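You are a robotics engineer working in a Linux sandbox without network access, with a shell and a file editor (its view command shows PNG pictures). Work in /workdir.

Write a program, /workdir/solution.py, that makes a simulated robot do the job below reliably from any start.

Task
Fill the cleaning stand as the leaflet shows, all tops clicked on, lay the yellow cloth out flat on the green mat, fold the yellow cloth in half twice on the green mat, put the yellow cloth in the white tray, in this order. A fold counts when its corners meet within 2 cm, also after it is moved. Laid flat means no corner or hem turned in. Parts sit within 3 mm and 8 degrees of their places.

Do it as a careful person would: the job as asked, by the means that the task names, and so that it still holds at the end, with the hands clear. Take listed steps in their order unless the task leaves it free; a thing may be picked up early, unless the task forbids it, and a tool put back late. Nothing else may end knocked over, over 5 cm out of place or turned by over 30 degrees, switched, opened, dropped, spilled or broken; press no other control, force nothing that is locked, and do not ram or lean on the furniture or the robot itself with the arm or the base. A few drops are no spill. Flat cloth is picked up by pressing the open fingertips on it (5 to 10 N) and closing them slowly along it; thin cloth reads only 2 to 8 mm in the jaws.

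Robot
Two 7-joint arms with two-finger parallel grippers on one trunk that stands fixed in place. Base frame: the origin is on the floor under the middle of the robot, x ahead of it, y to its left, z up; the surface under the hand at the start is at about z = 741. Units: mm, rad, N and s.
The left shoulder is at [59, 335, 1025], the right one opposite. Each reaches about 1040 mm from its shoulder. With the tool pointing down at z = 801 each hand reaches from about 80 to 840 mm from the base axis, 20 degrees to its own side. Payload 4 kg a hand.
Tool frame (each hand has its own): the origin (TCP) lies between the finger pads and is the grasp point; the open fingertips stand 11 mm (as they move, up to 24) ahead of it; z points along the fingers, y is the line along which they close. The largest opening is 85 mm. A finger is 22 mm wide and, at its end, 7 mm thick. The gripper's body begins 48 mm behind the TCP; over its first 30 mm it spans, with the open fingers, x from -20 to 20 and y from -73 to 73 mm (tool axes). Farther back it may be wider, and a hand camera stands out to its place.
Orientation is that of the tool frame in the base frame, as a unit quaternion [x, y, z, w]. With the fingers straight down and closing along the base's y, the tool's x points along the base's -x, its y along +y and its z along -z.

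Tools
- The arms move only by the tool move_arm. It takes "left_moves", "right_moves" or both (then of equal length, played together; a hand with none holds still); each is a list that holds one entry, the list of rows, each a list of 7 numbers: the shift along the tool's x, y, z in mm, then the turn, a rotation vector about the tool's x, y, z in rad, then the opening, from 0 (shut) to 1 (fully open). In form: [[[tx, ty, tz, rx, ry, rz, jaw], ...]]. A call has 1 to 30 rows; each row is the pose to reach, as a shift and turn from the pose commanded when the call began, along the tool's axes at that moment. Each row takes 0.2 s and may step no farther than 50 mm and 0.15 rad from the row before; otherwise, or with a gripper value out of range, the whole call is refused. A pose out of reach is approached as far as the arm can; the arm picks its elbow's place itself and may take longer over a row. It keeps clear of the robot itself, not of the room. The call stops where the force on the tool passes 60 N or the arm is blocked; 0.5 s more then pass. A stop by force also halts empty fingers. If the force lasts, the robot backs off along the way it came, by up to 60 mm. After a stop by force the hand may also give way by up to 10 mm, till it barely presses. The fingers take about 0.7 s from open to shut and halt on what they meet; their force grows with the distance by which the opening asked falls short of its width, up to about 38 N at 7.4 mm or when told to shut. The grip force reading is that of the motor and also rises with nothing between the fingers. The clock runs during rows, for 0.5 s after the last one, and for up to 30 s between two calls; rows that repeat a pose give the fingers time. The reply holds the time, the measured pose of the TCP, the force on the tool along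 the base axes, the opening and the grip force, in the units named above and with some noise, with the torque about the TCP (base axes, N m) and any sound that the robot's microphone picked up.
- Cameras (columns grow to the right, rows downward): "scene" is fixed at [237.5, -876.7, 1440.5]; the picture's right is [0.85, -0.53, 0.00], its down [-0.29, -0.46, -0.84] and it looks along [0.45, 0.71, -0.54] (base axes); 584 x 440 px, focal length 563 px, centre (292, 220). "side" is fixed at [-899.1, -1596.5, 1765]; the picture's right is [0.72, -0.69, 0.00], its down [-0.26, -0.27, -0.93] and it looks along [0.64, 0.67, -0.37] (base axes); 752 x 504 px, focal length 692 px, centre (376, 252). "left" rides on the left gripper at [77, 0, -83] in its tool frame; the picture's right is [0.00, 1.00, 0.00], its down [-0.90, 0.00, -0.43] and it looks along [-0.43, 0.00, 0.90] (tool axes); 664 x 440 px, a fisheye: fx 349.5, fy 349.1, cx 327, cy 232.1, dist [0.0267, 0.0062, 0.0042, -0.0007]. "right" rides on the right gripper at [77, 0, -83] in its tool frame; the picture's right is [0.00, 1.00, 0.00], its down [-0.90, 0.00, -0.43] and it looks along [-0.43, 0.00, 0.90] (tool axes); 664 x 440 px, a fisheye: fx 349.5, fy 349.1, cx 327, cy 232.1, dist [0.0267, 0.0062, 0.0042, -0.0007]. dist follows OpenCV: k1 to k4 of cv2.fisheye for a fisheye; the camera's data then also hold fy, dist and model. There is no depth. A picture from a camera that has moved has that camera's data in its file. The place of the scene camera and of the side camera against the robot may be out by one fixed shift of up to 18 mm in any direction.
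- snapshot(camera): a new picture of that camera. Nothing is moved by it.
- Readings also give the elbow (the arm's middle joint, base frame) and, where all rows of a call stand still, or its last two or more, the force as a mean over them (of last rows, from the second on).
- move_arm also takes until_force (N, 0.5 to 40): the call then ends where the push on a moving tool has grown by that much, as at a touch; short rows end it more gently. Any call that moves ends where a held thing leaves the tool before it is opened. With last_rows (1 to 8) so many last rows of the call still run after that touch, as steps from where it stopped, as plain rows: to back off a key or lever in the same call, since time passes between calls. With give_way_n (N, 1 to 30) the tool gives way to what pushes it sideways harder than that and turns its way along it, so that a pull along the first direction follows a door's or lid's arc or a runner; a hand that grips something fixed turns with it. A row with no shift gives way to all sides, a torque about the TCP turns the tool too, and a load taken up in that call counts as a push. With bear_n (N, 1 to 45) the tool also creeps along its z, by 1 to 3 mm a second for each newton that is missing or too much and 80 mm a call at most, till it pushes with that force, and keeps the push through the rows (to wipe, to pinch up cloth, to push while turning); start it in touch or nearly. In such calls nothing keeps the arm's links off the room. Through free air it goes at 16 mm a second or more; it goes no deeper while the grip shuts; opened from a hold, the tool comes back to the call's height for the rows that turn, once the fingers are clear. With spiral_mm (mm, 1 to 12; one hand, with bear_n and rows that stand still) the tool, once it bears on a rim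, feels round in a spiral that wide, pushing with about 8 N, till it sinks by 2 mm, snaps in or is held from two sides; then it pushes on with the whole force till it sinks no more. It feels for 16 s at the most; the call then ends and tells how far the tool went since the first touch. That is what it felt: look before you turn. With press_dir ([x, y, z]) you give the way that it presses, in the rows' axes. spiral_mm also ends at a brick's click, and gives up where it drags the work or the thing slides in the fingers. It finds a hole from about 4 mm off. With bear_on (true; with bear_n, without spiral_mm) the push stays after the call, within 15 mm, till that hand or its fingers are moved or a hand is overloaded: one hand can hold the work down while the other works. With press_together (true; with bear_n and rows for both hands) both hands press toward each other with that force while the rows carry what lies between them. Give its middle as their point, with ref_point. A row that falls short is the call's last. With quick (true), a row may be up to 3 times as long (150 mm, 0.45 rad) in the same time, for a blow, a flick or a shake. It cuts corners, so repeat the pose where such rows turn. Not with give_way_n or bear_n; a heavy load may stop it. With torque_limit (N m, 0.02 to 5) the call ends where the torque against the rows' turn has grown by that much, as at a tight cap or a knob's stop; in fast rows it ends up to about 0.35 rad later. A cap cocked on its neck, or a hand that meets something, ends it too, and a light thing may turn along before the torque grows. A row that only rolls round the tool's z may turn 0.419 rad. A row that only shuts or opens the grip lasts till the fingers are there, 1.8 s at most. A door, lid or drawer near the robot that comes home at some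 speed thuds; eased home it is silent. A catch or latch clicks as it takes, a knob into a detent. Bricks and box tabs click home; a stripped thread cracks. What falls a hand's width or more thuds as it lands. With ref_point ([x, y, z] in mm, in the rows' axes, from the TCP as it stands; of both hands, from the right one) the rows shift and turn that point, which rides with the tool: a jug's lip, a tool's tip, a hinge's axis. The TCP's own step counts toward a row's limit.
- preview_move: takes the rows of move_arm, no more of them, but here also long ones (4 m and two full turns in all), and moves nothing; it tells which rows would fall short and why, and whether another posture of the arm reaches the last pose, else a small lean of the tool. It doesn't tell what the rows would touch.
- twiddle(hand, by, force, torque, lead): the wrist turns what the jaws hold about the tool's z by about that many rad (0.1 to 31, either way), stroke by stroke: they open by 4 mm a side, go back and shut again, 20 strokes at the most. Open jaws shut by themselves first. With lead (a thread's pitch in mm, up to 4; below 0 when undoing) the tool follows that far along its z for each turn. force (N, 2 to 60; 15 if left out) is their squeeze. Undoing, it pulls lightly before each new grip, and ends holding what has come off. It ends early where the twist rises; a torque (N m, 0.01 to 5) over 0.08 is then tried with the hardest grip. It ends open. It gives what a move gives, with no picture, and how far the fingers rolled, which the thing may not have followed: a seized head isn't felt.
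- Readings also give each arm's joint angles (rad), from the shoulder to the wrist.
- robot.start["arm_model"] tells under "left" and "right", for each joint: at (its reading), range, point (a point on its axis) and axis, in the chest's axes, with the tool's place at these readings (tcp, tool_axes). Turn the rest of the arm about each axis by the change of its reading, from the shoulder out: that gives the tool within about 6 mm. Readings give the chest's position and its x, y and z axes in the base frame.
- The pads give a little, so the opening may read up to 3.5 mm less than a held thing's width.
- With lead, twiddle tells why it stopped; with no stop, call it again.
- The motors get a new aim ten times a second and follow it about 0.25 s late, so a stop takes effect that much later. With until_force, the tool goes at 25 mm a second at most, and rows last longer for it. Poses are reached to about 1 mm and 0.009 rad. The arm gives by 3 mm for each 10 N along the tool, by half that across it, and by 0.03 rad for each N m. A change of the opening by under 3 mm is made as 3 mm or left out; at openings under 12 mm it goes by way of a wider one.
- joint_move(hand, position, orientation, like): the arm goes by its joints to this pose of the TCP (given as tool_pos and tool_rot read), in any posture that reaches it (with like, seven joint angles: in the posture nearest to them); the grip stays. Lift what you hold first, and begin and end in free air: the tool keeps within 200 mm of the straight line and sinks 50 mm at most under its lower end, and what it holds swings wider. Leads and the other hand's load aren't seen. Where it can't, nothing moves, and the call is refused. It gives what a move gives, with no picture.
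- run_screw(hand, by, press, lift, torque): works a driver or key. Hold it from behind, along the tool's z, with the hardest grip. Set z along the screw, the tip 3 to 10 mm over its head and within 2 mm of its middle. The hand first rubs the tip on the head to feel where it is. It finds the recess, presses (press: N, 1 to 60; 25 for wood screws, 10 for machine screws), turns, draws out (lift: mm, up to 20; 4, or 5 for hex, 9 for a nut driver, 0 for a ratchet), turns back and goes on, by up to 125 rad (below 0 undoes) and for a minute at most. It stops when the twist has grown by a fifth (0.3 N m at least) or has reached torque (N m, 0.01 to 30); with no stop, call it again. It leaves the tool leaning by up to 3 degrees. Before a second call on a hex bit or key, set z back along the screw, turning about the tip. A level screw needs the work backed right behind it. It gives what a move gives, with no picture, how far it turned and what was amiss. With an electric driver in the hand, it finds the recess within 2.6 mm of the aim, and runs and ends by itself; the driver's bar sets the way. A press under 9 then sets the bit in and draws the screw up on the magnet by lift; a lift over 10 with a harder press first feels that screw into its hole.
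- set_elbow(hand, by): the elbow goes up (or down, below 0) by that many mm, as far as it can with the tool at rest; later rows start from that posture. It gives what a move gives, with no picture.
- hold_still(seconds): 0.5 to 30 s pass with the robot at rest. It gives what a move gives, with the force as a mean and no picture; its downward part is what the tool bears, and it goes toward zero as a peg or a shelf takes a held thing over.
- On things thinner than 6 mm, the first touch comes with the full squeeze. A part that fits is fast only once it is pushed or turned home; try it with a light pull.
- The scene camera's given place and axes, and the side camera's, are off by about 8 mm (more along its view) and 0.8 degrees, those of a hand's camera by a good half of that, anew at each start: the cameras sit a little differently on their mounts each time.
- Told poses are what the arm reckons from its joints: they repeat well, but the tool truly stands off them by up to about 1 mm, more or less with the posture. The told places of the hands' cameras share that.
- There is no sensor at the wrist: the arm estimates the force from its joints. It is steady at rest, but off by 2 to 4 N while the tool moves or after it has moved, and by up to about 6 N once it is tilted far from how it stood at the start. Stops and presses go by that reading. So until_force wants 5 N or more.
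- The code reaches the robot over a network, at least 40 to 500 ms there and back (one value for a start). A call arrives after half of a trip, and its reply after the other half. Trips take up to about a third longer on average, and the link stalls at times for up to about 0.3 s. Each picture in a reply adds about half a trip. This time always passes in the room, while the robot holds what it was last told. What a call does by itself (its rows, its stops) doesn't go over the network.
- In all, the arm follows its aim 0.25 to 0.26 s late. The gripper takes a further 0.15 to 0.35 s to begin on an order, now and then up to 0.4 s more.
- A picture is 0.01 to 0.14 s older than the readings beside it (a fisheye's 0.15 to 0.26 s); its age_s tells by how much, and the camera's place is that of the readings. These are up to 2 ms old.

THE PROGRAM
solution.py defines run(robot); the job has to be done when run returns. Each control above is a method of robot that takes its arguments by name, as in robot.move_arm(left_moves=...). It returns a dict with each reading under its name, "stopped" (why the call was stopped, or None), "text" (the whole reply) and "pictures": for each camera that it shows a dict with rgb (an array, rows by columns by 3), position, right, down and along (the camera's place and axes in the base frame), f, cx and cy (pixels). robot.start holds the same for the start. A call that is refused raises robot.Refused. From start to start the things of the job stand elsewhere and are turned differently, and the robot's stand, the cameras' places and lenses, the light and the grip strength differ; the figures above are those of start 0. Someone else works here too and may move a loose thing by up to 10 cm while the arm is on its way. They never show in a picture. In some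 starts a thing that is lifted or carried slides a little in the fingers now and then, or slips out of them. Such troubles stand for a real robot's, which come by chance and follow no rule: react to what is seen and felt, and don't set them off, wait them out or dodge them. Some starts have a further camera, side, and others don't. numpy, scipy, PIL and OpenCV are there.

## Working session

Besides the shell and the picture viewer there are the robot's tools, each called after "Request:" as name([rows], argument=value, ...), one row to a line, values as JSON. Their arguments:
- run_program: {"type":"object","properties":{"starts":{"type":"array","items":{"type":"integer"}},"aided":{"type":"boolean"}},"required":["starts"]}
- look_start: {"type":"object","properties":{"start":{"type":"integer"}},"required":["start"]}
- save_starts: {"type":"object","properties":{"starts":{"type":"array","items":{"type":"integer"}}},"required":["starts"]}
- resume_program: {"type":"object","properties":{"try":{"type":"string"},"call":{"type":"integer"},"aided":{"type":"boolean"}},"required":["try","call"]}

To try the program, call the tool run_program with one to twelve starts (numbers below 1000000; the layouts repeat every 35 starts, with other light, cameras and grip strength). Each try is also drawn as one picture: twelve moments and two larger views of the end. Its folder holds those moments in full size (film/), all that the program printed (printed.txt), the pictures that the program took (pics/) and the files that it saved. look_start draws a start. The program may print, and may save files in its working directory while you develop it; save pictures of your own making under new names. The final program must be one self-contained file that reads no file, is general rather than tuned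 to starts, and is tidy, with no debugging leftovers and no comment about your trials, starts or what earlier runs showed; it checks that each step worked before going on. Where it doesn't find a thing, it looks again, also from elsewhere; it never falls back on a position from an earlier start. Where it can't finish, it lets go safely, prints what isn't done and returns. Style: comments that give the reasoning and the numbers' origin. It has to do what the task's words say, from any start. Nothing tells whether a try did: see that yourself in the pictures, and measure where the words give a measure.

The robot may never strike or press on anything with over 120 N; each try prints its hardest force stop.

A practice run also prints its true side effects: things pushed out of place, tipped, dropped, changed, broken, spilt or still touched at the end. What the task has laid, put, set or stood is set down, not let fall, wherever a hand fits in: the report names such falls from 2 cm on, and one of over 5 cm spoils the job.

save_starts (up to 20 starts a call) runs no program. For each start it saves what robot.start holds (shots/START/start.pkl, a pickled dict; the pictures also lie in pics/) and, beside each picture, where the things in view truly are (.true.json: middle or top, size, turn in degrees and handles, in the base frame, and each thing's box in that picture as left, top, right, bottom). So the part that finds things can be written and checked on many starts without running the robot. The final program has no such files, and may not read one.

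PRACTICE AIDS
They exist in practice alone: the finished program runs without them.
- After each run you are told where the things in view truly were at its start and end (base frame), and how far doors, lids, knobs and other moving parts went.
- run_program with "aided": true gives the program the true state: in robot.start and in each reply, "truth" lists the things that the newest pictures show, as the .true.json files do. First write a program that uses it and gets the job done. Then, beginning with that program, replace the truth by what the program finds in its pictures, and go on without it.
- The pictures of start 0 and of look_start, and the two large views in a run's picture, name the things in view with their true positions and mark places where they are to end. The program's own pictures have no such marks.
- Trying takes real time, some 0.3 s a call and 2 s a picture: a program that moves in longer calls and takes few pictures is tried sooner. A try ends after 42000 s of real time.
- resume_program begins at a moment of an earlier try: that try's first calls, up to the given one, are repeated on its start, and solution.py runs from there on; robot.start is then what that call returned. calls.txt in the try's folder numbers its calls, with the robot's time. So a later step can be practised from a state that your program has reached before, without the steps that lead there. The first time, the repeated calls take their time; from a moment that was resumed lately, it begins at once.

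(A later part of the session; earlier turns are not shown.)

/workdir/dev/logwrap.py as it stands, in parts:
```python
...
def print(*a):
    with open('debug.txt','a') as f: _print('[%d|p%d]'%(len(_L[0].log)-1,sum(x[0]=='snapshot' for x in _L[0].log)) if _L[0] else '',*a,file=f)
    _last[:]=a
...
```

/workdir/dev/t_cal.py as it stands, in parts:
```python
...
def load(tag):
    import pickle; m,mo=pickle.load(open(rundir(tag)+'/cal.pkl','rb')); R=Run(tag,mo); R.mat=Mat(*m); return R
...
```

```bash
cd /workdir && cat dev/src/30_mat.py dev/src/50_stand.py dev/src/55_bench.py dev/e3.py dev/t_patch.py dev/t_cal.py dev/mp.py dev/crop.py dev/pics.py dev/d.sh dev/tr.sh
```

```text
# ---------------------------------------------------------------- mat and camera calibration

MAT_THICKNESS = 2.0
# The workplace, from the middle of the mat in the mat's axes: the bench's front and left
# edges, the wall beside it (found by touch), and the nearest that the leaflet stands.
BENCH_FRONT, BENCH_LEFT, WALL, LEAFLET = -244.0, 528.0, 551.0, 210.0


class Mat:
    """The green mat. Its axes (x away from the robot, y to the left) are the bench's."""

    def __init__(self, x, y, z, yaw, side):
        self.centre = np.array([x, y, z])
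        self.z, self.bench_z, self.yaw, self.half = z, z - MAT_THICKNESS, yaw, side / 2
        self.rot = turn(UP * yaw)

    def to_base(self, local):
        return self.centre + np.asarray(local, float) @ self.rot.T

    def to_local(self, point):
        return (np.asarray(point, float) - self.centre) @ self.rot

    def ground(self, point):
        return self.z if np.abs(self.to_local(point)[:2]).max() < self.half else self.bench_z


def green(view):
    return view.hued(115, 165, 0.2)


def rough_mat(views, z):
    """The square round the green seen in the views, taking it to lie at height z."""
    points = [view.on_plane(outline(found[0]), z)[:, :2]
              for view in views if (found := blobs(green(view), 8000))]
    if not points:
        raise Trouble("the green mat is not in view")
    (x, y), size, degrees = cv2.minAreaRect(np.vstack(points).astype(np.float32))
    return Mat(x, y, z, wrap(4 * np.radians(degrees)) / 4, max(size))


def mat_edge_pixels(view, mat, search):
    """Where green meets grey near the mat's expected edges: pixels and edge numbers."""
    along = np.linspace(25 - mat.half, mat.half - 25, 40)  # the corners are rounded
    sides = np.repeat(np.arange(4), len(along))
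    out = np.array([heading(side * np.pi / 2) for side in sides])
    edge = out * mat.half + np.cross(UP, out) * np.tile(along, 4)[:, None]
    pixels = view.project(mat.to_base(edge))
    across = unit(view.project(mat.to_base(edge + out)) - pixels)
    offsets = np.arange(-search - 4, search + 4.1, 0.5)
    colours = sample(view.colour, pixels[:, None] + across[:, None] * offsets[:, None])
    greenness = 0.7 * colours[..., 1] - colours[..., 0]
    shift, _ = peak_offsets(-ndimage.gaussian_filter1d(greenness, 2.0, axis=1, order=1), offsets)
    pixels = pixels + across * shift[:, None]
    inner, outer = pixels - 4 * across, pixels + 4 * across
    clean = (view.inside(pixels, 6) & (sample(green(view).astype(np.float32), inner) > 0.9)
             & (sample(view.saturation, outer) < 0.15) & (sample(view.value, outer) > 0.6))
    return pixels[clean], sides[clean]


def finger_edges(opening):
    """Straight outline edges of the fully open pads, as (start, end, outward) in tool axes:
    each pad's far edge, the inner edge of its tip, and the near edge of its tip."""
    # The pad is 22 mm wide with rounded corners, and ends 11 mm ahead of the TCP.
    far, near, tip, half = -10.4, 8.8, 11.0, opening / 2
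    edges = np.array([[[far, half, -15], [far, half, 6], [-1, -1, 0]],
                      [[-7, half, tip], [7, half, tip], [0, -1, 1]],
                      [[near, half + 1, tip], [near, half + 5, tip], [1, 0, 1]]])
    return np.vstack([edges, edges * [1, -1, 1]])


def finger_edge_pixels(views, search):
    """Pixels on each of finger_edges. The fingers stay put in one hand's pictures,
    so the median picture shows them on an even ground."""
    view = views[0]
    image = np.median([v.colour[..., 1] for v in views], axis=0)
    offsets, found = np.arange(-search, search + 0.1, 0.5), []
    for start, end, outward in finger_edges(view.opening):
        points = np.linspace(start, end, 10)
        pixels = view.project_tool(points)
        across = unit(pixels[-1] - pixels[0])[::-1] * [1, -1]
        across *= np.sign(across @ (view.project_tool(points[5] + outward) - pixels[5]))
        profiles = np.log(0.1 + sample(image, pixels[:, None] + across * offsets[:, None]))
        shift, _ = peak_offsets(ndimage.gaussian_filter1d(profiles, 2.0, axis=1, order=1), offsets)
        found.append(pixels + across * shift[:, None])
    return found


def calibrate(views, mat):
    """Fit the mat and both cameras so that its edges and the fingers agree in all views."""
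    numbers = np.r_[mat.centre, mat.yaw, 2 * mat.half, np.zeros(14)]
    # A hand camera sits about 4.5 mm and 0.008 rad off its told place; 1 % for the lens.
    expected = np.tile([4.5] * 3 + [0.008] * 3 + [0.01], 2)
    by_hand = [[view for view in views if view.hand == hand] for hand in HANDS]

    def apply(values):
        mounts = dict(zip(HANDS, values[5:].reshape(2, 7)))
        for view in views:
            view.remount(mounts[view.hand])
        return Mat(*values[:5]), mounts

    def misfit(values, edges, fingers):
        trial, errors = apply(values)[0], []
        for view, (pixels, sides) in zip(views, edges):
            out = np.column_stack([np.cos(sides * np.pi / 2), np.sin(sides * np.pi / 2)])
            seen, eye = trial.to_local(view.on_plane(pixels, trial.z)), trial.to_local(view.pos)
            # From beyond an edge, the green ends at the foot of the mat's side.
            side_face = np.maximum(out @ eye[:2] - trial.half, 0) * MAT_THICKNESS / eye[2]
            error = np.sum(seen[:, :2] * out, axis=1) - trial.half - side_face
            errors.append(error * view.focal[0] * eye[2] / np.sum((seen - eye) ** 2, axis=1))
        for (view, *_), found in zip(by_hand, fingers):
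            for edge, pixels in zip(finger_edges(view.opening), found):
                start, end = view.tool_pos + edge[:2] @ view.tool_rot.T - view.pos
                errors.append(2 * view.focal[0] * view.rays(pixels) @ unit(np.cross(start, end)))
        return np.concatenate(errors + [4 * values[5:] / expected])

    for search, finger_search in ((30, 0), (8, 0), (4, 12), (3, 3)):
        mat = apply(numbers)[0]
        edges = [mat_edge_pixels(view, mat, search) for view in views]
        fingers = [finger_edge_pixels(own, finger_search) for own in by_hand if finger_search]
        fit = least_squares(misfit, numbers, args=(edges, fingers), loss="soft_l1",
                            x_scale=np.r_[1, 1, 1, 0.003, 1, expected / 4])
        numbers = fit.x
    if len(fit.fun) < 400 or np.median(np.abs(fit.fun)) > 1.0:
        raise Trouble("the mat's edges do not agree between the views")
    calibrate.fit = fit #DEV
    return apply(numbers)



# ---------------------------------------------------------------- the stand

# Each body's hole: distance from the stand's middle toward its narrow end, and radius.
HOLES = {SPRAY: (-77.5, 18.0), BULB: (-23.5, 15.0), GLUE: (24.0, 13.0), TUBE: (57.5, 11.0), BRUSH: (87.5, 9.0)}
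STAND_LENGTH, STAND_WIDTH, STAND_HEIGHT, HOLE_DEPTH = 212.0, 56.0, 30.0, 22.0


class Stand:
    """The middle of the stand's top face, and the yaw from its wide to its narrow end."""

    def __init__(self, top, yaw):
        self.top, self.yaw = top, yaw

    def hole(self, shape):
        return self.top + HOLES[shape][0] * heading(self.yaw)

    def cloud(self):
        block = np.mgrid[-0.5:0.5:28j, -0.5:0.5:8j, -1:0:3j].reshape(3, -1).T
        return self.top + block * [STAND_LENGTH, STAND_WIDTH, STAND_HEIGHT] @ turn(UP * self.yaw).T


def ring(radius, count):
    return radius * np.array([heading(2 * np.pi * k / count) for k in range(count)])


def shifted(image, offset):
    """The image whose every pixel shows what lay `offset` (columns, rows) away from it."""
    return cv2.warpAffine(image, np.float32([[1, 0, -offset[0]], [0, 1, -offset[1]]]), image.shape[::-1])


def search_stand(views, mat):
    """Find the row of five places that each show an empty hole or the body that belongs
    there. Returns the stand, to about 2 mm, and how well it fits (1 at best)."""
    pitch = 2.0
    grid = bench_grid(mat, pitch) + UP * STAND_HEIGHT
    fingers = [view.own_fingers() for view in views]
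    light = seen_from_above(views, [np.log(view.value + 0.05) for view in views], fingers, grid)
    signs = {}
    for shape, (_, radius) in HOLES.items():
        # A hole is darker than the top face nearly all the way round.
        steps = [shifted(light, out * (radius + 3) / pitch) - shifted(light, out * (radius - 3) / pitch)
                 for out in ring(1, 12)]
        marks = [np.maximum(paint_map(view, shape.mark_paint), 0) for view in views]
        paint = seen_from_above(views, marks, fingers, grid + UP * (shape.mark_height - HOLE_DEPTH))
        paint = cv2.GaussianBlur(paint, (0, 0), 0.8 * shape.radius / pitch)
        signs[shape] = np.maximum(np.tanh(np.sort(steps, axis=0)[2] / 0.3), 0.8 * paint / max(paint.max(), 0.03))
    best = (-1.0, None)
    for yaw in np.arange(-np.pi, np.pi, 0.02):
        total = sum(shifted(sign, HOLES[shape][0] * heading(yaw) / pitch) for shape, sign in signs.items())
        if total.max() > best[0]:
            best = (total.max(), Stand(grid.reshape(-1, 3)[np.argmax(total)], mat.yaw + yaw))
    return best[1], best[0] / len(HOLES)


def measure_hole(view, centre, radius, unknown):
    """The middle of an empty hole within 4 mm of `centre`, from its rim; None if not seen."""
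    outward, light = ring(1, 48), np.log(view.value + 0.05)
    for search in (5.0, 2.5):
        offsets = np.arange(-search - 1, search + 1.1, 0.25)
        pixels = view.project(centre + outward[:, None] * (radius + offsets)[:, None])
        clear = (view.inside(pixels) & (sample(unknown.astype(np.float32), pixels) < 0.5)).all(axis=1)
        shift, slope = peak_offsets(ndimage.gaussian_filter1d(sample(light, pixels), 2.0, axis=1, order=1), offsets)
        good = clear & (slope > 0.02)
        if good.sum() < 26:
            return None
        terms = np.column_stack([outward[good, :2], np.ones(good.sum())])
        fit = least_squares(lambda v: terms @ v - shift[good], np.zeros(3), loss="soft_l1", f_scale=0.3)
        centre = centre + [*fit.x[:2], 0]
    return centre if abs(fit.x[2] + 0.3) < 1.0 and np.sum(np.abs(fit.fun) < 0.7) >= 24 else None


# ---------------------------------------------------------------- what is where on the bench

TOOL_FRAME = (np.zeros(3), np.eye(3))


class Bench:
    """The last known places of the stand and of the loose and the fitted parts."""

    def __init__(self, mat):
        self.mat, self.stand = mat, None
        self.loose, self.fitted = {}, set()
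        self.placed = set()  # let go of in the stand, whether or not it stayed there

    def missing(self):
        return [shape for shape in (*BODIES, *TOPS) if shape not in self.fitted]

    def seat(self, shape):
        """The part where it belongs."""
        body, height = TOPS.get(shape, (shape, 0.0))[:2]
        return Part(shape, self.stand.hole(body) + UP * (height - HOLE_DEPTH))

    def parts(self, without=None):
        return [part for part in [*self.loose.values(), *map(self.seat, self.fitted)] if part.shape is not without]

    def cloud(self, without=None):
        return np.vstack([self.stand.cloud()] + [part.cloud() for part in self.parts(without)])

    def hand_corners(self, pose, opening):
        boxes = np.vstack([HAND_BOXES, finger_boxes(opening)])
        return self.mat.to_local(pose[0] + box_corners(boxes) @ pose[1].T)

    def wall_gap(self, pose, opening):
        return WALL - self.hand_corners(pose, opening)[..., 1].max()

    def clearance(self, pose, opening, cloud, held=None):
        """How near the hand, and what it holds, come to the things, the wall and the leaflet."""
        pos, rot = pose
        boxes = np.vstack([HAND_BOXES, finger_boxes(opening)])
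        corners = self.hand_corners(pose, opening)
        room = min(WALL - corners[..., 1].max(), corners[:len(HAND_BOXES), :, 2].min(),
                   LEAFLET - (corners[..., 0] - 0.2 * corners[..., 2]).max())  # the leaflet leans back
        if held:
            boxes = np.vstack([boxes, [[held.cloud().min(0), held.cloud().max(0)]]])
        return min(room, gap_to_boxes((cloud[np.linalg.norm(cloud - pos, axis=1) < 220] - pos) @ rot, boxes))

    def hidden(self, view, shape, place=None):
        """Pixels that say nothing about a part: the fingers, parts of its own colour,
        and whatever stands in front of its place."""
        reach = np.inf if place is None else norm((place - view.pos)[:2])
        clouds = [other.cloud() for other in self.parts(shape)
                  if shape is NOZZLE or other.shape.mark_paint in shape.paints
                  or norm((other.middle - view.pos)[:2]) < reach + 3]
        if shape is NOZZLE:  # the stand's holes and flanks are dark too
            clouds.append(self.stand.cloud())
        return view.own_fingers() | view.covered_by(clouds)

    def search(self, shapes, views):
        """Look for these loose parts in turn; returns the weight of all the matches."""
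        for shape in shapes:
            self.loose.pop(shape, None)
        total = 0.0
        for shape in shapes:
            part, weight = search_part(shape, views, [self.hidden(view, shape) for view in views], self.mat)
            if part:
                self.loose[shape], total = part, total + weight
        return total

    def survey(self, views):
        self.stand, quality = search_stand(views, self.mat)
        print('stand', quality, ERR(self.stand)) #DEV
        if quality < 0.45:
            raise Trouble("the cleaning stand is not in view")
        self.loose = {}
        self.fitted |= {shape for shape in self.placed - self.fitted if self.seen_seated(shape, views)}
        # A body and its cap have one colour and could pass for each other, so both orders are tried.
        for group in ([BULB], [SPRAY, SPRAY_CAP], [TUBE, SWAB_CAP], [BRUSH], [DROPPER_CAP], [GLUE], [NOZZLE]):
            orders = itertools.permutations([shape for shape in group if shape not in self.fitted])
            readings = [(self.search(order, views), dict(self.loose)) for order in orders]
            self.loose = max(readings, key=lambda reading: reading[0])[1]
        print('SURVEY', [(s.name, ERR(p)) for s, p in self.loose.items() if BAD(p)], [s.name for s in BODIES + list(TOPS) if s not in self.loose and s not in self.fitted]) #DEV

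    def sight(self, part, views, freedoms, floor=-np.inf, held=None):
        """A close look at a part that should be within a few mm of `part`."""
        unknown = [self.hidden(view, part.shape, part.middle) | view.covered_by([held.cloud()] if held else [])
                   for view in views]
        found, _, share = Matcher(part.shape, views, unknown, floor).settle(part, freedoms)
        print('sight', part.shape.name, found.middle - part.middle, 'share %.2f' % share, ERR(found)) #DEV
        return found if share > 0.5 and norm(found.middle - part.middle) < 12 else None

    def seen_seated(self, shape, views, held=None):
        return self.sight(self.seat(shape), views, np.eye(6)[:2], self.stand.top[2], held)

    def align_stand(self, places):
        """Update the stand from where some of its holes, or the bodies in them, were seen."""
        def nudged(by):
            return Stand(self.stand.top + [by[0], by[1], 0], self.stand.yaw + by[2] / 100)

        def misfit(by):
            return np.concatenate([(nudged(by).hole(shape) - place)[:2] for shape, place in places.items()] + [0.1 * by])

        self.stand = nudged(least_squares(misfit, np.zeros(3), loss="soft_l1", f_scale=0.5).x)
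        print('align', misfit(np.zeros(3))[:-3], ERR(self.stand)) #DEV

    def find_hole(self, body, view, held):
        blocked = view.own_fingers() | view.covered_by([part.cloud() for part in self.parts() + [held]])
        places = {shape: centre for shape, (_, radius) in HOLES.items() if shape not in self.fitted
                  and (centre := measure_hole(view, self.stand.hole(shape), radius, blocked)) is not None}
        if body not in places:
            raise Trouble("the stand is no longer where it was")
        self.align_stand(places)
        return places[body]

    def find_body(self, body, views):
        """Where a fitted body stands: it has 1 mm of play in its hole."""
        seen = {shape: self.seen_seated(shape, views) for shape in BODIES if shape in self.fitted}
        if not seen[body]:
            raise Trouble(f"the {body.name} is no longer where it was")
        self.align_stand({shape: part.foot for shape, part in seen.items() if part})
        return seen[body].foot

    def free_spot(self, near):
        """A clear place on the mat to set a part down and take it anew."""
        cloud = self.cloud()[:, :2]
        spots = self.mat.to_base([[x, y, 0] for x in range(-140, -30, 25) for y in range(-60, 150, 25)])
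        return max(spots, key=lambda spot: min(np.linalg.norm(cloud - spot[:2], axis=1).min(), 130)
                   - 0.1 * norm(spot - near))


def main(robot):
    rig=Rig(robot); mat=find_mat(rig); bench=Bench(mat); f=Fitter(rig,bench); f.fill(); print('done',len(bench.fitted),rig.clicks)
from t_cal import *
T=[]
for a in sys.argv[1:]:
    tag,*ix=a.split(','); R=load(tag)
    for i in ix:
        V=[R.view(int(k)) for k in i.split('+')]; t=time.time(); P=Patch(V,R.mat)
        print(tag,i,P.area,[(c.point[:2].round().astype(int).tolist(),round(float(c.flaw),1),c.lengths) for c in P.corners if c.flaw<2],len(P.open_edges()),'%.1fs'%(time.time()-t))
        g=np.mgrid[200:-200:-1,200:-200:-1].transpose(1,2,0); g=np.dstack([g,0*g[...,0]])+P.middle
        im=sample(V[0].rgb,V[0].project(R.mat.to_base(g))); px=lambda p:tuple(int(round(v)) for v in (200-(p-P.middle)[[1,0]]))
        for p in P.outline[::4]: cv2.circle(im,px(p),0,(0,0,255),-1)
        for c in P.corners:
            if c.flaw<2: cv2.circle(im,px(c.point),5,(255,0,0) if c.flaw<1 else (0,0,0),1)
        cv2.putText(im,tag+' '+i,(2,14),0,0.5,(255,255,255),1); T.append(im)
n=min(4,len(T))
while len(T)%n: T.append(T[0]*0)
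cv2.imwrite('/workdir/view/a.png',np.vstack([np.hstack(T[k:k+n]) for k in range(0,len(T),n)])[:,:,::-1])
import sys,time; sys.path.insert(0,'/workdir/dev')
from pics import *; from sol import *; from truth import truth
import sol
np.set_printoptions(precision=2,suppress=True,linewidth=200)
class Run:
    def __init__(s,tag,mo=None):
        s.tag=tag; s.f=files(tag); s.L=log(tag); s.st=[]; s.tr=[]; s.call=[]; last=s.L[0][2]; T={}
        for k,(n,kw,r) in enumerate(s.L):
            if 'time_s' in r: last=r
            t=r.get('truth') or []
            for x in (t['things'] if isinstance(t,dict) else t): T[x['name']]=x
            if n=='snapshot': s.st.append(last); s.tr.append(dict(T)); s.call.append(k)
        s.mo=mo or {h:np.zeros(7) for h in HANDS}
    def view(s,i):
        p,h=pic(s.f[i]); r=s.st[i]
        return View(p,h,(np.array(r[h+'_tool_pos']),Rotation.from_quat(r[h+'_tool_rot']).as_matrix()),r[h+'_opening'],s.mo[h])
    def cal(s,sel=range(12),verbose=False):
        V=[s.view(i) for i in sel]; t=time.time(); s.mat,s.mo=calibrate(V,rough_mat(V,741)); mat,mo=s.mat,s.mo
        if verbose: print(s.tag,mat.centre,'%.2f %.2f'%(np.degrees(mat.yaw),mat.half*2),*[np.r_[mo[h][:3],np.degrees(mo[h][3:6]),100*mo[h][6]] for h in HANDS],'med %.2f'%np.median(abs(calibrate.fit.fun)),'%.1fs'%(time.time()-t))
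        return s
NAMES=dict(zip(['screen spray bottle','dust blower bulb','glue remover bottle','swab tube','lens brush','spray cap','blower nozzle','dropper cap','swab cap'],[SPRAY,BULB,GLUE,TUBE,BRUSH,SPRAY_CAP,NOZZLE,DROPPER_CAP,SWAB_CAP]))
sol.ERR=lambda p:''; sol.TRUE=lambda p:''
def load(tag):
    import pickle; m,mo=pickle.load(open(rundir(tag)+'/cal.pkl','rb')); R=Run(tag,mo); R.mat=Mat(*m); return R
sol.BAD=lambda p:False
import sys; sys.path.insert(0,'/workdir/dev')
from pics import *
# mp.py cols scale RUN:START,i,j,k ...
F=[];N=[]
for a in sys.argv[3:]:
    t,*ix=a.split(','); f=files(t)
    for i in map(int,ix):
        if i<len(f): F.append(f[i]); N.append('%s %d'%(t,i%len(f)))
mont(F,'/workdir/view/a.png',int(sys.argv[1]),float(sys.argv[2]),N)
import sys; sys.path.insert(0,'/workdir/dev')
from pics import *
# crop.py H RUN:START,i,x0,y0,x1,y1 ...
H=int(sys.argv[1]); T=[]
for a in sys.argv[2:]:
    t,i,*b=a.split(','); x0,y0,x1,y1=map(int,b); im=cv2.imread(files(t)[int(i)])[y0:y1,x0:x1]
    T.append(cv2.resize(im,(int(H*im.shape[1]/im.shape[0]),H),interpolation=cv2.INTER_CUBIC))
cv2.imwrite('/workdir/view/a.png',np.hstack(T))
import sys,glob; sys.path.insert(0,'/workdir/dev')
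from mont import *
def rundir(tag):
    a,b=(str(tag).split(':')+['*'])[:2]
    return sorted(glob.glob('/workdir/runs/%03d_start%s'%(int(a),b))+glob.glob('/workdir/runs/%03d_start%s_*'%(int(a),b)))[0]
def files(tag):
    return [x for x in sorted(glob.glob(rundir(tag)+'/pics/*.png'),key=lambda x:int(x.split('/')[-1].split('_')[0])) if '/000_' not in x]
def pic(f):
    import json
    p=json.load(open(f[:-4]+'.json')); p['rgb']=cv2.imread(f)[:,:,::-1].copy(); return p,f[:-4].split('_')[-1]
def log(tag):
    import pickle; return pickle.load(open(rundir(tag)+'/log.pkl','rb'))
if __name__=='__main__':
    f=files(sys.argv[1]); idx=list(range(len(f)))
    sel=eval(sys.argv[2]) if len(sys.argv)>2 else idx
    sel=[i for i in sel if i<len(f)]
    cols=int(sys.argv[3]) if len(sys.argv)>3 else 4; sc=float(sys.argv[4]) if len(sys.argv)>4 else 0.6
    mont([f[i] for i in sel],'/workdir/view/a.png',cols,sc,['%d %s'%(i,f[i].split('/')[-1][:-4]) for i in sel]); print(len(f))
#!/bin/bash
for d in /workdir/runs/$(printf %03d $1)_start${2:-*}; do echo "## ${d##*_start}"; grep -v "^ \|true mat\|Traceback\|\] mat " $d/debug.txt | grep "${3:-.}" | sed 's/array//g; s/np.float64//g; s/  */ /g; s/\.\([],]\)/\1/g' | cut -c1-${4:-170}; done
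#!/bin/bash
# tr.sh RUN [pattern] [width]
for d in /workdir/runs/$(printf %03d $1)_start*; do echo "## ${d##*_start}"; grep "${2:-TROUBLE\|SURVEY\|Error}" $d/debug.txt | grep -v "SURVEY \[\] \[\]\|SURVEY \[('dropper cap', 'ERR [^']*90/90')\] \[\]" | cut -c1-${3:-150} | awk '{k=$0; sub(/^[^ ]* /,"",k); k=substr(k,1,34); if(c[k]++<2) print}'; done
```

```bash
cd /workdir && cat dev/src/60_fitter.py; cat dev/e5.py dev/e6.py dev/e7.py
```

```text
# ---------------------------------------------------------------- filling the stand

# A quarter turn of a part between two grips is split unevenly: leaning by 35 degrees with
# the camera underneath, or by 55 with it on top, the hand stays 25 mm off the bench.
TIPPING = (np.radians(55), np.radians(-35))
FINGER_GAPS = (7.0, 3.5)  # on each side of a part while the fingers pass it: usual, and in a tight spot
HIGH = 210.0  # a height of the TCP from which the arm can swing freely over the filled stand


class Fitter:
    """Fills the stand with the left hand. A held part is kept in the tool's frame."""

    hand = "left"

    def __init__(self, rig, bench):
        self.rig, self.bench, self.mat = rig, bench, bench.mat
        self.arm = rig.arms[self.hand]
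        self.held, self.unclicked = None, set()

    def in_hand(self):
        return self.held and self.held.carried(TOOL_FRAME, self.rig.pose(self.hand))

    def rise(self, height):
        """Go straight up until the TCP is at least that high above the bench."""
        pos, rot = self.rig.pose(self.hand)
        heights = [z for z in (self.mat.z + min(height, 160), self.mat.z + height) if z > pos[2] + 5]
        if heights:
            self.rig.travel({self.hand: [(self.arm.within_reach(at_height(pos, z), rot) if z > self.mat.z + 160
                                          else at_height(pos, z), rot) for z in heights]}, within=8)

    def survey(self, attempt=0):
        """Look at the left half of the bench from several sides, and differently each time."""
        self.rise(HIGH)
        views = []
        for x, y, yaw, pitch in ((-70, 320, -0.3, 0.25), (-50, 290, -1.57, 0.1), (-50, 340, -1.4, -0.35),
                                 (-70, 330, -2.2, -0.15), (-60, 60, -1.2, 0.1), (60, 150, -2.0, -0.2))[:6 if attempt else 4]:
            target = self.mat.to_base([x, y, 0] + 30 * np.sign(attempt) * heading(2.4 * attempt))
            views.append(self.rig.look_at(self.hand, target, 360, pitched(self.mat.yaw + yaw, pitch)))
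        self.bench.survey(views)

    def swing_over(self, pos, rot):
        self.rise(HIGH)
        off_wall = self.mat.rot[:, 1] * min(WALL - 130 - self.mat.to_local(pos)[1], 0)
        self.rig.swing_to(self.hand, at_height(pos + off_wall, self.mat.z + HIGH), rot)

    def way_across(self, pos, rot):
        """Up, across and down to a pose, as low as clears everything: less far to fall."""
        start, cloud, opening = self.rig.pose(self.hand), self.bench.cloud(), self.rig.opening(self.hand)
        shares = np.linspace(0, 1, 12 + int(norm(pos - start[0]) / 20))
        for z in max(start[0][2], pos[2]) + np.arange(0, 170, 10):
            ends = (at_height(start[0], z), start[1]), (at_height(pos, z), rot)
            # No height helps against the wall, so the need is no more than the wall leaves.
            if all(self.bench.clearance(pose, opening, cloud, self.held)
                   >= min(10, self.bench.clearance(pose, opening, cloud[:0]))
                   and not (self.held and self.held.carried(TOOL_FRAME, pose).lowest() < self.mat.z + 10)
                   for pose in (self.arm.between(*ends, share) for share in shares)):
                break
        way = [self.arm.between(*ends, share) for share in np.linspace(0, 1, 6)[1:-1]]
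        way = [(p + self.mat.rot[:, 1] * min(self.bench.wall_gap((p, r), opening) - 25, 0), r) for p, r in way]
        # The arm cuts corners unless it pauses at them.
        return [ends[0], ends[0], *way, ends[1], ends[1], (pos, rot)]

    def cross(self, pos, rot):
        route = {self.hand: self.way_across(pos, rot)}
        if not self.rig.spares_wall(self.rig.steps(route, 45.0)[self.hand], margin=25):
            self.swing_over(pos, rot)
            route = {self.hand: self.way_across(pos, rot)}
        self.rig.travel(route)

    def grip_pose(self, part, yaw, pitch, roll):
        shape = part.shape
        rot = turn(part.axis * roll) @ pitched(yaw, pitch)
        tipping = pitch in TIPPING
        if tipping:  # less deep, so that the pads' corners clear the bench after the turn too
            reach = shape.grip + 3
            tips = part.at(reach if rot[:, 2] @ part.axis < 0 else shape.height - reach)
        else:
            tips = part.at(shape.grip) if part.upright else part.at(shape.grip + 6) + 8 * rot[:, 2]
        lowest = tips[2] - 11 * abs(rot[2, 0]) - (shape.radius + 14) * abs(rot[2, 1])
        way_out = rot[:, 0] / rot[2, 0] if tipping else UP
        tips = tips + way_out * max(self.mat.ground(tips) + 1.5 - lowest, 0)
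        return tips - tip_ahead(2 * shape.radius) * rot[:, 2], rot

    def plan_grip(self, part):
        """The handiest grip that has room, as position, rotation and opening; None if there
        is none. One that lets a lying part be stood up is best."""
        if part.lying:
            to_foot = bearing(-part.axis)
            ways = [(to_foot + side * np.pi + skew, pitch, roll,
                     (0 if pitch in TIPPING else 3 + 3 * abs(pitch)) + 12 * abs(skew) + 20 * abs(roll))
                    for side in (0, 1) for pitch in (TIPPING[side], 0, -0.25, -0.45, 0.3)
                    for skew in (0, -0.3, 0.3) for roll in (0, -0.12, 0.12, -0.22, 0.22)]
        else:
            ways = [(self.mat.yaw - np.pi / 2 + off, pitch, 0, 1.5 * abs(off) + 10 * abs(pitch) * part.upright)
                    for off in np.arange(-0.8, 2.9, 0.2)
                    for pitch in ((0, -0.15, -0.3, -0.42, 0.2) if part.upright else TIPPING)]
        cloud, best = self.bench.cloud(part.shape), (-np.inf, None)
        for yaw, pitch, roll, cost in sorted(ways, key=lambda way: way[3]):
            pos, rot = self.grip_pose(part, yaw, pitch, roll)
            for gap in FINGER_GAPS:
                # Room is worth a unit of cost for each mm, up to 12 mm outside the fingers.
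                if 12 + gap - cost <= best[0]:
                    continue
                opening = 2 * (part.shape.radius + gap)
                room = min(self.bench.clearance((pos + UP * height, rot), opening, cloud) for height in (0, 20, 45))
                worth = min(room, 12, 3 * room - 8) + gap - cost
                if room > 0 and worth > best[0] and all(self.rig.can_work_at(self.hand, pos + UP * height, rot)
                                                        for height in (0, 100)):
                    best = (worth, (pos, rot, opening))
                    note = (yaw, pitch, roll, room, gap) #DEV
        if best[1]: print('grip plan', np.array(note)) #DEV
        return best[1]

    def close_look(self, shape, pos, rot):
        """Look at a loose part from just above: it may have been moved meanwhile."""
        part, cloud = self.bench.loose[shape], self.bench.cloud()
        pos = at_height(pos, part.cloud()[:, 2].max() + 50)
        while pos[2] < self.mat.z + HIGH and self.bench.clearance((pos, rot), self.rig.opening(self.hand), cloud) < 0:
            pos[2] += 15
        self.cross(pos, rot)
        view = self.rig.look(self.hand)
        seen = self.bench.sight(part, [view], sliding(part))
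        if not seen:
            raise Trouble(f"the {shape.name} is no longer where it was")
        self.bench.loose[shape] = right_way_round(seen, view)
        return self.bench.loose[shape]

    def approach(self, shape):
        """Bring the hand over a loose part; returns the pose in which to grip it."""
        for _ in range(3):
            part = self.bench.loose[shape]
            if not (grip := self.plan_grip(part)):
                break
            pos, rot, self.rig.jaws[self.hand] = grip
            self.swing_over(pos, rot)
            if shape in CAPS and part.lying and rot[2, 0] < -0.5:  # the camera would see neither end
                yaw = yaw_and_lean(rot)[0]
                self.close_look(shape, pos + 25 * heading(yaw), tool_rot(yaw))
            seen = self.close_look(shape, pos, rot)
            if seen.axis @ part.axis > 0.98:
                return pos + seen.at(shape.grip + 6) - part.at(shape.grip + 6), rot
        raise Trouble(f"there is no way to grip the {shape.name}")

    def pick(self, shape):
        rig, hand, width = self.rig, self.hand, 2 * shape.radius
        pos, rot = self.approach(shape)
        rig.go(hand, at_height(pos, rig.pos(hand)[2] - 15), rot)
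        if rig.feel(hand, pos, rot, force=8, stride=5):
            print('touched at', rig.pos(hand) - pos, rig.force(hand)) #DEV
            if rig.pos(hand)[2] > pos[2] + 3:
                raise Trouble(f"the hand met something on its way to the {shape.name}")
            rig.go(hand, rig.pos(hand) + UP, rot)
        rig.fingers([hand], [width + 4, width + 1, 0, 0])
        print('closed', rig.opening(hand)) #DEV
        if abs(rig.opening(hand) - (width - 1)) > 3.5:
            raise Trouble(f"the fingers did not close on the {shape.name}")
        # Closing centres the part between the pads and lines it up with them.
        local = self.bench.loose.pop(shape).carried(rig.pose(hand), TOOL_FRAME)
        self.held = Part(shape, local.foot * [1, 0, 1], unit(local.axis * [1, 0, 1]))

    def slide_in_hand(self, view):
        """How far the held part appears to have slid along the pads. From the camera's
        slant, sinking looks the same, so this only tells whether the grip is as planned."""
        shape, part, (x, y, _) = self.held.shape, self.in_hand(), view.tool_rot.T
        freedoms = [np.r_[x, 0, 0, 0]]
        if shape not in (*CAPS, GLUE):  # these show too short a stretch of paint to tell a tilt
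            freedoms.append(np.r_[0, 0, 0, y * 2 / shape.height])
        seen, _, share = Matcher(shape, [view], [view.own_fingers() & (shape is NOZZLE)]).settle(part, freedoms)
        print('in hand', shape.name, '%.1f foot %.1f' % ((seen.middle - part.middle) @ x, (seen.foot - part.foot) @ x), '%.1f deg share %.2f' % (np.degrees(swing(part.axis, seen.axis) @ y), share), ERR(part)) #DEV
        return (seen.foot - part.foot) @ x if share > 0.4 else np.inf

    def check_hold(self):
        if self.rig.opening(self.hand) < 3:
            name, self.held = self.held.shape.name, None
            raise Trouble(f"the {name} slipped out of the fingers")

    def upright_pitch(self):
        """The tool's pitch at which the held part stands upright."""
        return np.arctan2(self.held.axis[0], -self.held.axis[2])

    def let_go(self):
        self.held = None
        opening = self.rig.opening(self.hand)
        self.rig.fingers([self.hand], [opening + 4, opening + 14])

    def set_down(self):
        """Put the held part on the mat: upright if this grip allows it, else lying so that
        the next grip will."""
        rig, hand, shape = self.rig, self.hand, self.held.shape
        spot = self.bench.free_spot(rig.pos(hand))
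        pitch = self.upright_pitch()
        if not TIPPING[1] - 0.15 < pitch < TIPPING[0] + 0.15:
            pitch -= np.sign(pitch) * (np.pi / 2 - shape.rest_pitch)
        # The hand leans across the arm, where it needs no extra reach.
        rot = pitched(self.arm.outward(spot) - np.pi / 2, np.clip(pitch, TIPPING[1] - 0.15, TIPPING[0] + 0.1))
        part = self.held.carried(TOOL_FRAME, (np.zeros(3), rot))
        pos = spot - at_height(part.middle, part.lowest())
        self.cross(pos + 12 * UP, rot)
        self.check_hold()
        rig.feel(hand, pos - 10 * UP, rot, stride=2)
        print('set down at', rig.pos(hand) - pos) #DEV
        part = self.in_hand()
        self.bench.loose[shape] = (Part(shape, part.foot) if part.upright else part).resting_on(self.mat.z)
        self.let_go()
        self.rise(HIGH)

    def look_into_stand(self, shape):
        """Views of a part's place from both sides, past its neighbours."""
        stand, seat, views = self.bench.stand, self.bench.seat(shape).foot, []
        along = heading(stand.yaw)
        self.rig.jaws[self.hand] = FULL_OPENING
        self.swing_over(seat, tool_rot(stand.yaw))
        for side in (-1, 1):
            place = at_height(seat + 55 * side * np.cross(UP, along) + 10 * along, self.mat.z + 165)
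            self.rig.go(self.hand, self.arm.within_reach(place, tool_rot(stand.yaw)), within=20)
            views.append(self.rig.look(self.hand))
        return views

    def push_from_above(self, shape, foot):
        """For a top too tight for the pads' friction: the shut fingertips press on a cap's lid,
        or on the nozzle's cone just above its shoulder. Tells whether the top clicked."""
        rig, hand, clicks = self.rig, self.hand, self.rig.clicks
        rot = tool_rot(self.bench.stand.yaw)
        home = foot + UP * ((15 if shape is NOZZLE else shape.height) + tip_ahead(0))
        rig.go(hand, home + 30 * UP, rot, within=1)
        rig.go(hand, home + (TOPS[shape][2] + 4) * UP, rot, within=1)
        rig.fingers([hand], [0])
        rig.feel(hand, home - 3 * UP, rot, stride=3)
        rig.press(hand, 54, home[2] - 4)  # push fits take 45 N at most; the robot stops at 60
        self.let_go()
        self.rise(HIGH)
        return rig.clicks > clicks

    def fit(self, place):
        """Put the held part into its hole, or onto its body, which stands at `place`."""
        rig, hand, bench, shape = self.rig, self.hand, self.bench, self.held.shape
        body, height, tight = TOPS.get(shape, (shape, shape.height - HOLE_DEPTH, 0.0))
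        entry = UP * (body.height - height)
        # The fingers close across the stand, and the camera looks from its narrow end.
        rot = pitched(bench.stand.yaw, self.upright_pitch())
        to_tcp = -rot @ self.held.foot
        beside = -45 * np.cross(UP, heading(bench.stand.yaw))
        self.cross(bench.seat(shape).foot + entry + 15 * UP + to_tcp + beside, rot)
        self.check_hold()
        view = rig.look(hand)
        if abs(self.slide_in_hand(view)) > 3:
            raise Trouble(f"the {shape.name} has slid in the fingers")
        if shape in TOPS:
            seen = bench.seen_seated(body, [view], self.in_hand())
            if not seen or norm((seen.foot - place)[:2]) > 6:
                raise Trouble(f"the {body.name} is no longer where it was")
        else:
            place = bench.find_hole(body, view, self.in_hand())
        home = at_height(place, bench.seat(shape).foot[2]) + to_tcp
        rig.travel({hand: [(home + entry + 15 * UP, rot)] * 2 + [(home + entry + 7 * UP, rot)]}, within=0.6)
        rig.look(hand); print('above', ERR(self.in_hand()), TRUE(shape), TRUE(body), place) #DEV
        clicks = rig.clicks
        for force in (6, 10):  # a graze, or the force reading's own error, may stop the first
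            rig.feel(hand, home - 6 * UP, rot, force, stride=3)
            print('touch', rig.pos(hand) - home, rig.state.get('heard')) #DEV
            self.check_hold()
            if rig.pos(hand)[2] < home[2] + tight + 2.5:
                break
        else:
            raise Trouble(f"the {shape.name} caught on its way in")
        if shape in TOPS and rig.clicks == clicks:
            rig.press(hand, 48, home[2] - 2.5)
        self.let_go()
        bench.placed.add(shape)
        bench.fitted.add(shape)
        if shape in TOPS and rig.clicks == clicks:
            self.unclicked.add(shape)
            if self.push_from_above(shape, home - to_tcp):
                self.unclicked.remove(shape)
        self.rise(HIGH)
        self.confirm(shape, [rig.look(hand)])
        print('placed', TRUE(shape), TRUE(body)) #DEV

    def confirm(self, shape, views):
        """See that a part is in its place, with a closer look if these views don't show it."""
        bench = self.bench
        part = bench.seen_seated(shape, views) or bench.seen_seated(shape, self.look_into_stand(shape))
        if not part:
            bench.fitted.remove(shape)
            self.unclicked.discard(shape)
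            raise Trouble(f"the {shape.name} is not in its place")
        return part

    def inspect(self):
        """A last look at the whole stand; a top in its place vouches for the body under it."""
        views = self.look_into_stand(GLUE)
        for shape in (BRUSH, *TOPS):
            part = self.confirm(shape, views)
            if shape in self.unclicked:
                self.rig.jaws[self.hand] = 2 * shape.radius
                self.swing_over(part.foot, tool_rot(self.bench.stand.yaw))
                if not self.push_from_above(shape, part.foot):
                    raise Trouble(f"the {shape.name} has not clicked on")
                self.unclicked.remove(shape)
        self.rise(HIGH)

    def put_in_place(self, shape):
        """One go at a part: fit it if it stands, else bring it a step nearer to standing."""
        bench = self.bench
        if shape not in bench.loose:
            raise Trouble(f"the {shape.name} is not in view")
        part, place = bench.loose[shape], None
        if not self.plan_grip(part):  # hemmed in, so its nearest neighbour has to make way
            others = [other for other in bench.loose.values() if other is not part and self.plan_grip(other)]
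            self.pick(min(others, key=lambda other: norm(other.middle - part.middle), default=part).shape)
            self.set_down()
            return
        if shape in TOPS and part.upright:
            place = bench.find_body(TOPS[shape][0], self.look_into_stand(shape))
        self.pick(shape)
        if abs(self.upright_pitch()) < 0.5:
            self.fit(place)
        else:
            self.set_down()

    def recover(self, attempt):
        """Put down whatever is held, get clear, and look at everything again."""
        if self.held and self.rig.opening(self.hand) > 3:
            self.rise(min(self.rig.pos(self.hand)[2] - self.mat.z + 40, HIGH))
            self.set_down()
        self.held = None
        if self.rig.jaws[self.hand] == 0:
            self.let_go()
        self.survey(attempt)

    def fill(self):
        setbacks, lost = [], True
        # Nine parts of up to three grips each, and some to spare for slips.
        for _ in range(45):
            try:
                if lost:
                    self.recover(len(setbacks))
                    lost = False
                if not (missing := self.bench.missing()):
                    return self.inspect()
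                print('=====', missing[0].name, len(setbacks), self.rig.state['time_s']) #DEV
                self.put_in_place(missing[0])
            except Trouble as trouble:
                print('TROUBLE', trouble) #DEV
                setbacks, lost = setbacks + [str(trouble)], True
                if setbacks.count(str(trouble)) > 5:
                    raise
        raise Trouble("the stand takes too many tries")


def main(robot):
    rig,mat=setup(robot); F=Folder(rig,mat); V=lambda *a:np.array(a,float)
    P=F.see('right',[V(-30,0,0)]); c=CLOTH(mat,'start'); print(robot.truth['yellow cloth'])
    D=P.farthest(V(-1,0,0)); A=c[1]*[1,1,0]; e1=unit(A-D); e2=np.cross(e1,UP); print(D,A,e2)
    F.pinch('right',D+14*e1+10*e2,e2); F.pinch('left',A-14*e1+10*e2,e2)
    w=norm(F.tips('left')-F.tips('right'))/2; print('w',w)
    R={h:tool_rot(mat.yaw+s*np.pi/2) for h,s in SIDES.items()}
    def both(path): F.carry({h:[V(x,w*s,z) for x,z in path] for h,s in SIDES.items()},{h:[R[h]]*len(path) for h in HANDS}); print(*[(F.tips(h),rig.force(h),rig.opening(h)) for h in HANDS])
    F.carry({h:[F.tips(h)+120*UP] for h in HANDS})
    both([(-240,275)]); CLOTH(mat,'hang'); rig.look('right')
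    both([(-230,245),(-100,190),(50,45),(80,12)]); CLOTH(mat,'laid'); rig.look('right'); rig.look('left')
    both([(85,2)])
    rig.fingers(HANDS,[15,45,45]); rig.look('right'); rig.look('left')
    F.release(HANDS); park(rig,'left'); P=F.see('right',[V(-30,0,0)]); CLOTH(mat,'free'); print(P.area)

V=lambda *a:np.array(a,float)
def pair(F,centre,ang,w,path,pitch=0.0,stride=30):
    rig,mat=F.rig,F.mat; f=heading(ang); l=heading(ang+np.pi/2)
    F.carry({h:[centre+f*x+l*w*s+UP*z for x,z in path] for h,s in SIDES.items()},{h:[pitched(mat.yaw+ang+s*np.pi/2,pitch)]*len(path) for h,s in SIDES.items()},stride)
    print('pair',*[(F.tips(h).round(),rig.force(h),rig.opening(h)) for h in HANDS])
def done(F,label):
    rig=F.rig; rig.look('right'); rig.fingers(HANDS,[8,20,20]); rig.look('right')
    F.carry({h:[F.tips(h)+40*UP,F.tips(h)+140*UP] for h in HANDS}); park(rig,'left'); P=F.see('right',[V(-30,0,0)]); c=CLOTH(F.mat,label); print(P.area); return c*[1,1,0]
def main(robot):
    rig,mat=setup(robot); F=Folder(rig,mat); O=V(0,0,0)
    c=CLOTH(mat,'start')*[1,1,0]
    A,D=c[0],c[3]; e1=unit(A-D); e2=np.cross(e1,UP)
    F.pinch('right',D+14*e1+8*e2,e2); F.pinch('left',A-14*e1+8*e2,e2)
    w=norm(F.tips('left')-F.tips('right'))/2; print('w',w)
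    pair(F,O,0,w,[(-60,200),(185,310)]); CLOTH(mat,'hang')
    pair(F,O,0,w,[(185,262),(60,205),(-110,45),(-140,12),(-145,3)])
    c=done(F,'flat')
    L=(c[0]+c[1])/2; R=(c[2]+c[3])/2; e1=unit(L-R); e2=np.cross(e1,UP); M=(L+R)/2
    F.pinch('right',R+14*e1-18*e2,e2); F.pinch('left',L-14*e1-18*e2,e2)
    w=norm(F.tips('left')-F.tips('right'))/2; print('w',w)
    pair(F,M,bearing(e2),w,[(0,175)]); CLOTH(mat,'hang1'); a=-0.87; O=V(-20,0,0)
    pair(F,O,a,w,[(-120,175)]); pair(F,O,a,w,[(-120,138),(-20,95),(55,25),(62,8),(66,3)],stride=20)
    c=done(F,'fold1')

def tug(F,pts,dirs,dist,force=7):
    rig,mat=F.rig,F.mat
    for h in HANDS:
        pos,rot=F.reaching(h,pts[h]+30*UP,tool_rot(mat.yaw)); pos=pos-30*UP
        rig.jaws[h]=0; rig.swing_to(h,pos+140*UP,rot); rig.go(h,pos+25*UP,rot); rig.feel(h,pos-12*UP,rot,stride=4)
    rows={h:[((mat.rot@dirs[h])@rig.rot(h)*dist*s,np.zeros(3),0) for s in (*np.linspace(0,1,25),1)] for h in HANDS}
    print(rig.send(rows,bear_n=force),*[(F.tips(h).round(),rig.force(h)) for h in HANDS]); rig.look('left')
    F.carry({h:[F.tips(h)+40*UP,F.tips(h)+140*UP] for h in HANDS}); rig.look('left')
def main(robot):
    rig,mat=setup(robot); F=Folder(rig,mat); O=V(0,0,0)
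    c=CLOTH(mat,'start')*[1,1,0]; park(rig,'right'); d=unit(c[1]-c[3])
    tug(F,{'left':c[1]-14*d,'right':c[3]+60*d},{'left':d,'right':0*d},100,10)
    park(rig,'left'); P=F.see('right',[V(-30,0,0)]); c=CLOTH(F.mat,'tug'); print(P.area)
```

View /workdir/start0/pics/000_scene.png

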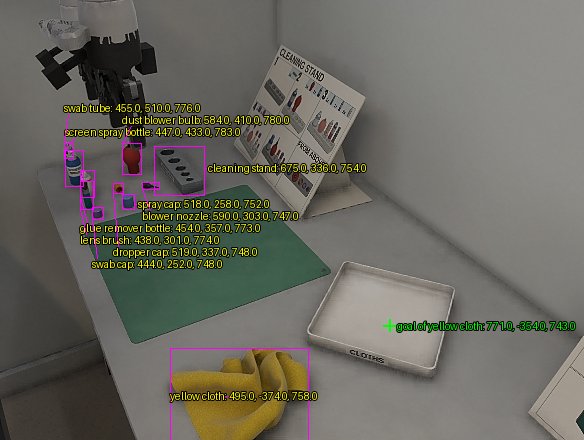

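```bash
cd /workdir && ls runs | tail -20; cat dev/truth.py dev/mont.py; dev/d.sh 14 0 . 220; ls runs/014_start0/pics | tail -30; python3 - <<'P'
import sys; sys.path.insert(0,'dev')
from truth import *
import cv2,json,numpy as np
T=[]
for s in range(35):
    j=json.load(open(f'shots/{s}/pics/000_scene.true.json'))
    th=j['things'] if isinstance(j,dict) else j
    c=[x for x in th if x['name']=='yellow cloth']
    if s==0: print(c)
    best=None
    for cam in ('scene','right','side'):
        try: j=json.load(open(f'shots/{s}/pics/000_{cam}.true.json'))
        except: continue
        th=j['things'] if isinstance(j,dict) else j
        c=[x for x in th if x['name']=='yellow cloth']
        if c:
            b=c[0]['box']; a=(b[2]-b[0])*(b[3]-b[1])
            if best is None or a>best[0]: best=(a,cam,b)
    im=cv2.imread(f'shots/{s}/pics/000_{best[1]}.png'); b=best[2]
    cx,cy=(b[0]+b[2])//2,(b[1]+b[3])//2; r=int(max(b[2]-b[0],b[3]-b[1])*0.55)
    im=cv2.copyMakeBorder(im,200,200,200,200,0)[200+cy-r:200+cy+r,200+cx-r:200+cx+r]
    im=cv2.resize(im,(200,200),interpolation=cv2.INTER_CUBIC); cv2.putText(im,str(s),(2,14),0,0.5,(255,255,255),1); T.append(im)
cv2.imwrite('view/a.png',np.vstack([np.hstack(T[k:k+7]) for k in range(0,35,7)]))
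P
```

```text
010_start28
010_start32
010_start33
010_start9
011_start9
012_start15
012_start21
012_start33
012_start9
013_start15
013_start32
013_start33
013_start9
014_start0
014_start3
015_start0
016_start0
017_start0
018_start0
019_start0
import json,glob,pickle
def truth(s):
    T={}
    for f in sorted(glob.glob(f'/workdir/shots/{s}/pics/*.true.json')):
        for t in json.load(open(f))['things']:
            T[t['name']]=t
    return T
def start(s): return pickle.load(open(f'/workdir/shots/{s}/start.pkl','rb'))
import sys, cv2, numpy as np
def mont(files, out, cols=3, scale=1.0, labels=None):
    ims=[]
    for i,f in enumerate(files):
        im=cv2.imread(f) if isinstance(f,str) else f.copy()
        if im is None: im=np.zeros((100,100,3),np.uint8)
        if scale!=1: im=cv2.resize(im,None,fx=scale,fy=scale,interpolation=cv2.INTER_AREA if scale<1 else cv2.INTER_CUBIC)
        lab=labels[i] if labels else (f[-34:] if isinstance(f,str) else str(i))
        cv2.putText(im,lab,(3,14),cv2.FONT_HERSHEY_SIMPLEX,0.45,(0,255,255),1)
        ims.append(im)
    h=max(i.shape[0] for i in ims); w=max(i.shape[1] for i in ims)
    rows=(len(ims)+cols-1)//cols
    M=np.zeros((rows*h,cols*w,3),np.uint8)
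    for k,im in enumerate(ims):
        r,c=divmod(k,cols); M[r*h:r*h+im.shape[0],c*w:c*w+im.shape[1]]=im
    cv2.imwrite(out,M)
if __name__=='__main__':
    mont(sys.argv[4:],sys.argv[1],int(sys.argv[2]),float(sys.argv[3]))
## 0
[60|p16] CLOTH heap [[14, -348, -1], [-8, -429, -1], [-138, -414, -1], [-153, -292, -1]] 0.29 t 134.5
[66|p17] pinch right [-148.82 -324.85 0. ] yaw 0.56 pitch 0.00 z -0.9 [-148.27 -324.56 0.44] 4.0 [ 1.7 -0.2 7.1]
[70|p19] CLOTH hang G [[-25, 79, 194], [-65, 42, 82], [-78, 146, 214], [-61, 104, 423]] 0.15 t 162.1
[72|p20] CLOTH laid G [[12, -98, 1], [-92, -16, 10], [-67, -87, 17], [-63, -287, 20]] 0.48 t 167.5
[79|p21] A [-87. -16. 0] [-0.13 -0.99 0. ]
[85|p22] pinch left [-90.73 -43.75 0. ] yaw -0.19 pitch 0.00 z 1.9 [-89.74 -45.36 2.42] 2.8 [ 0.3 -0.5 7.7]
[88|p24] CLOTH hang A [[-78, -110, 241], [-82, -158, 404], [-101, -164, 164], [-41, -211, 99]] 0.14 t 195.6
[90|p25] CLOTH laid A [[-58, 56, 1], [-86, 211, 37], [-125, -6, 1], [-75, -123, 1]] 0.41 t 200.8
[93|p26] C [ -77. -121. 0] [0.06 1. 0. ]
[99|p27] pinch right [-109.11 -56.78 0. ] yaw 0.55 pitch 0.00 z 1.4 [-107.59 -55.55 2.21] 2.8 [0.9 3. 7.4]
[102|p29] CLOTH hang AP [[-132, 33, 120], [-177, 162, 259], [-183, -44, 114], [-170, -174, 215]] 0.27 t 221.4
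[104|p30] CLOTH laid AP [[-24, 33, 1], [53, 164, 8], [-89, -44, 1], [36, -159, 1]] 0.48 t 225.3
[112|p32] CLOTH free [[-32, 33, 1], [52, 165, 4], [-96, -48, 1], [47, -164, 1]] 0.52 t 237.8
086_right.json
086_right.png
089_scene.json
089_scene.png
091_scene.json
091_scene.png
099_left.json
099_left.png
103_left.json
103_left.png
107_left.json
107_left.png
109_scene.json
109_scene.png
111_scene.json
111_scene.png
114_right.json
114_right.png
119_right.json
119_right.png
122_right.json
122_right.png
124_scene.json
124_scene.png
126_scene.json
126_scene.png
134_right.json
134_right.png
135_scene.json
135_scene.png
[{'name': 'yellow cloth', 'centre': [495.0, -374.0, 758.0], 'corners': [[562.0, -426.0, 747.0], [580.0, -338.0, 740.0], [408.0, -279.0, 749.0], [407.0, -457.0, 748.0]], 'top_z': 795.0, 'own_corners': [[580.0, -338.0, 740.0], [553.0, -418.0, 740.0], [424.0, -395.0, 740.0], [416.0, -272.0, 740.0]], 'lies_open': 0.29, 'box': [170, 348, 308, 440]}]
```

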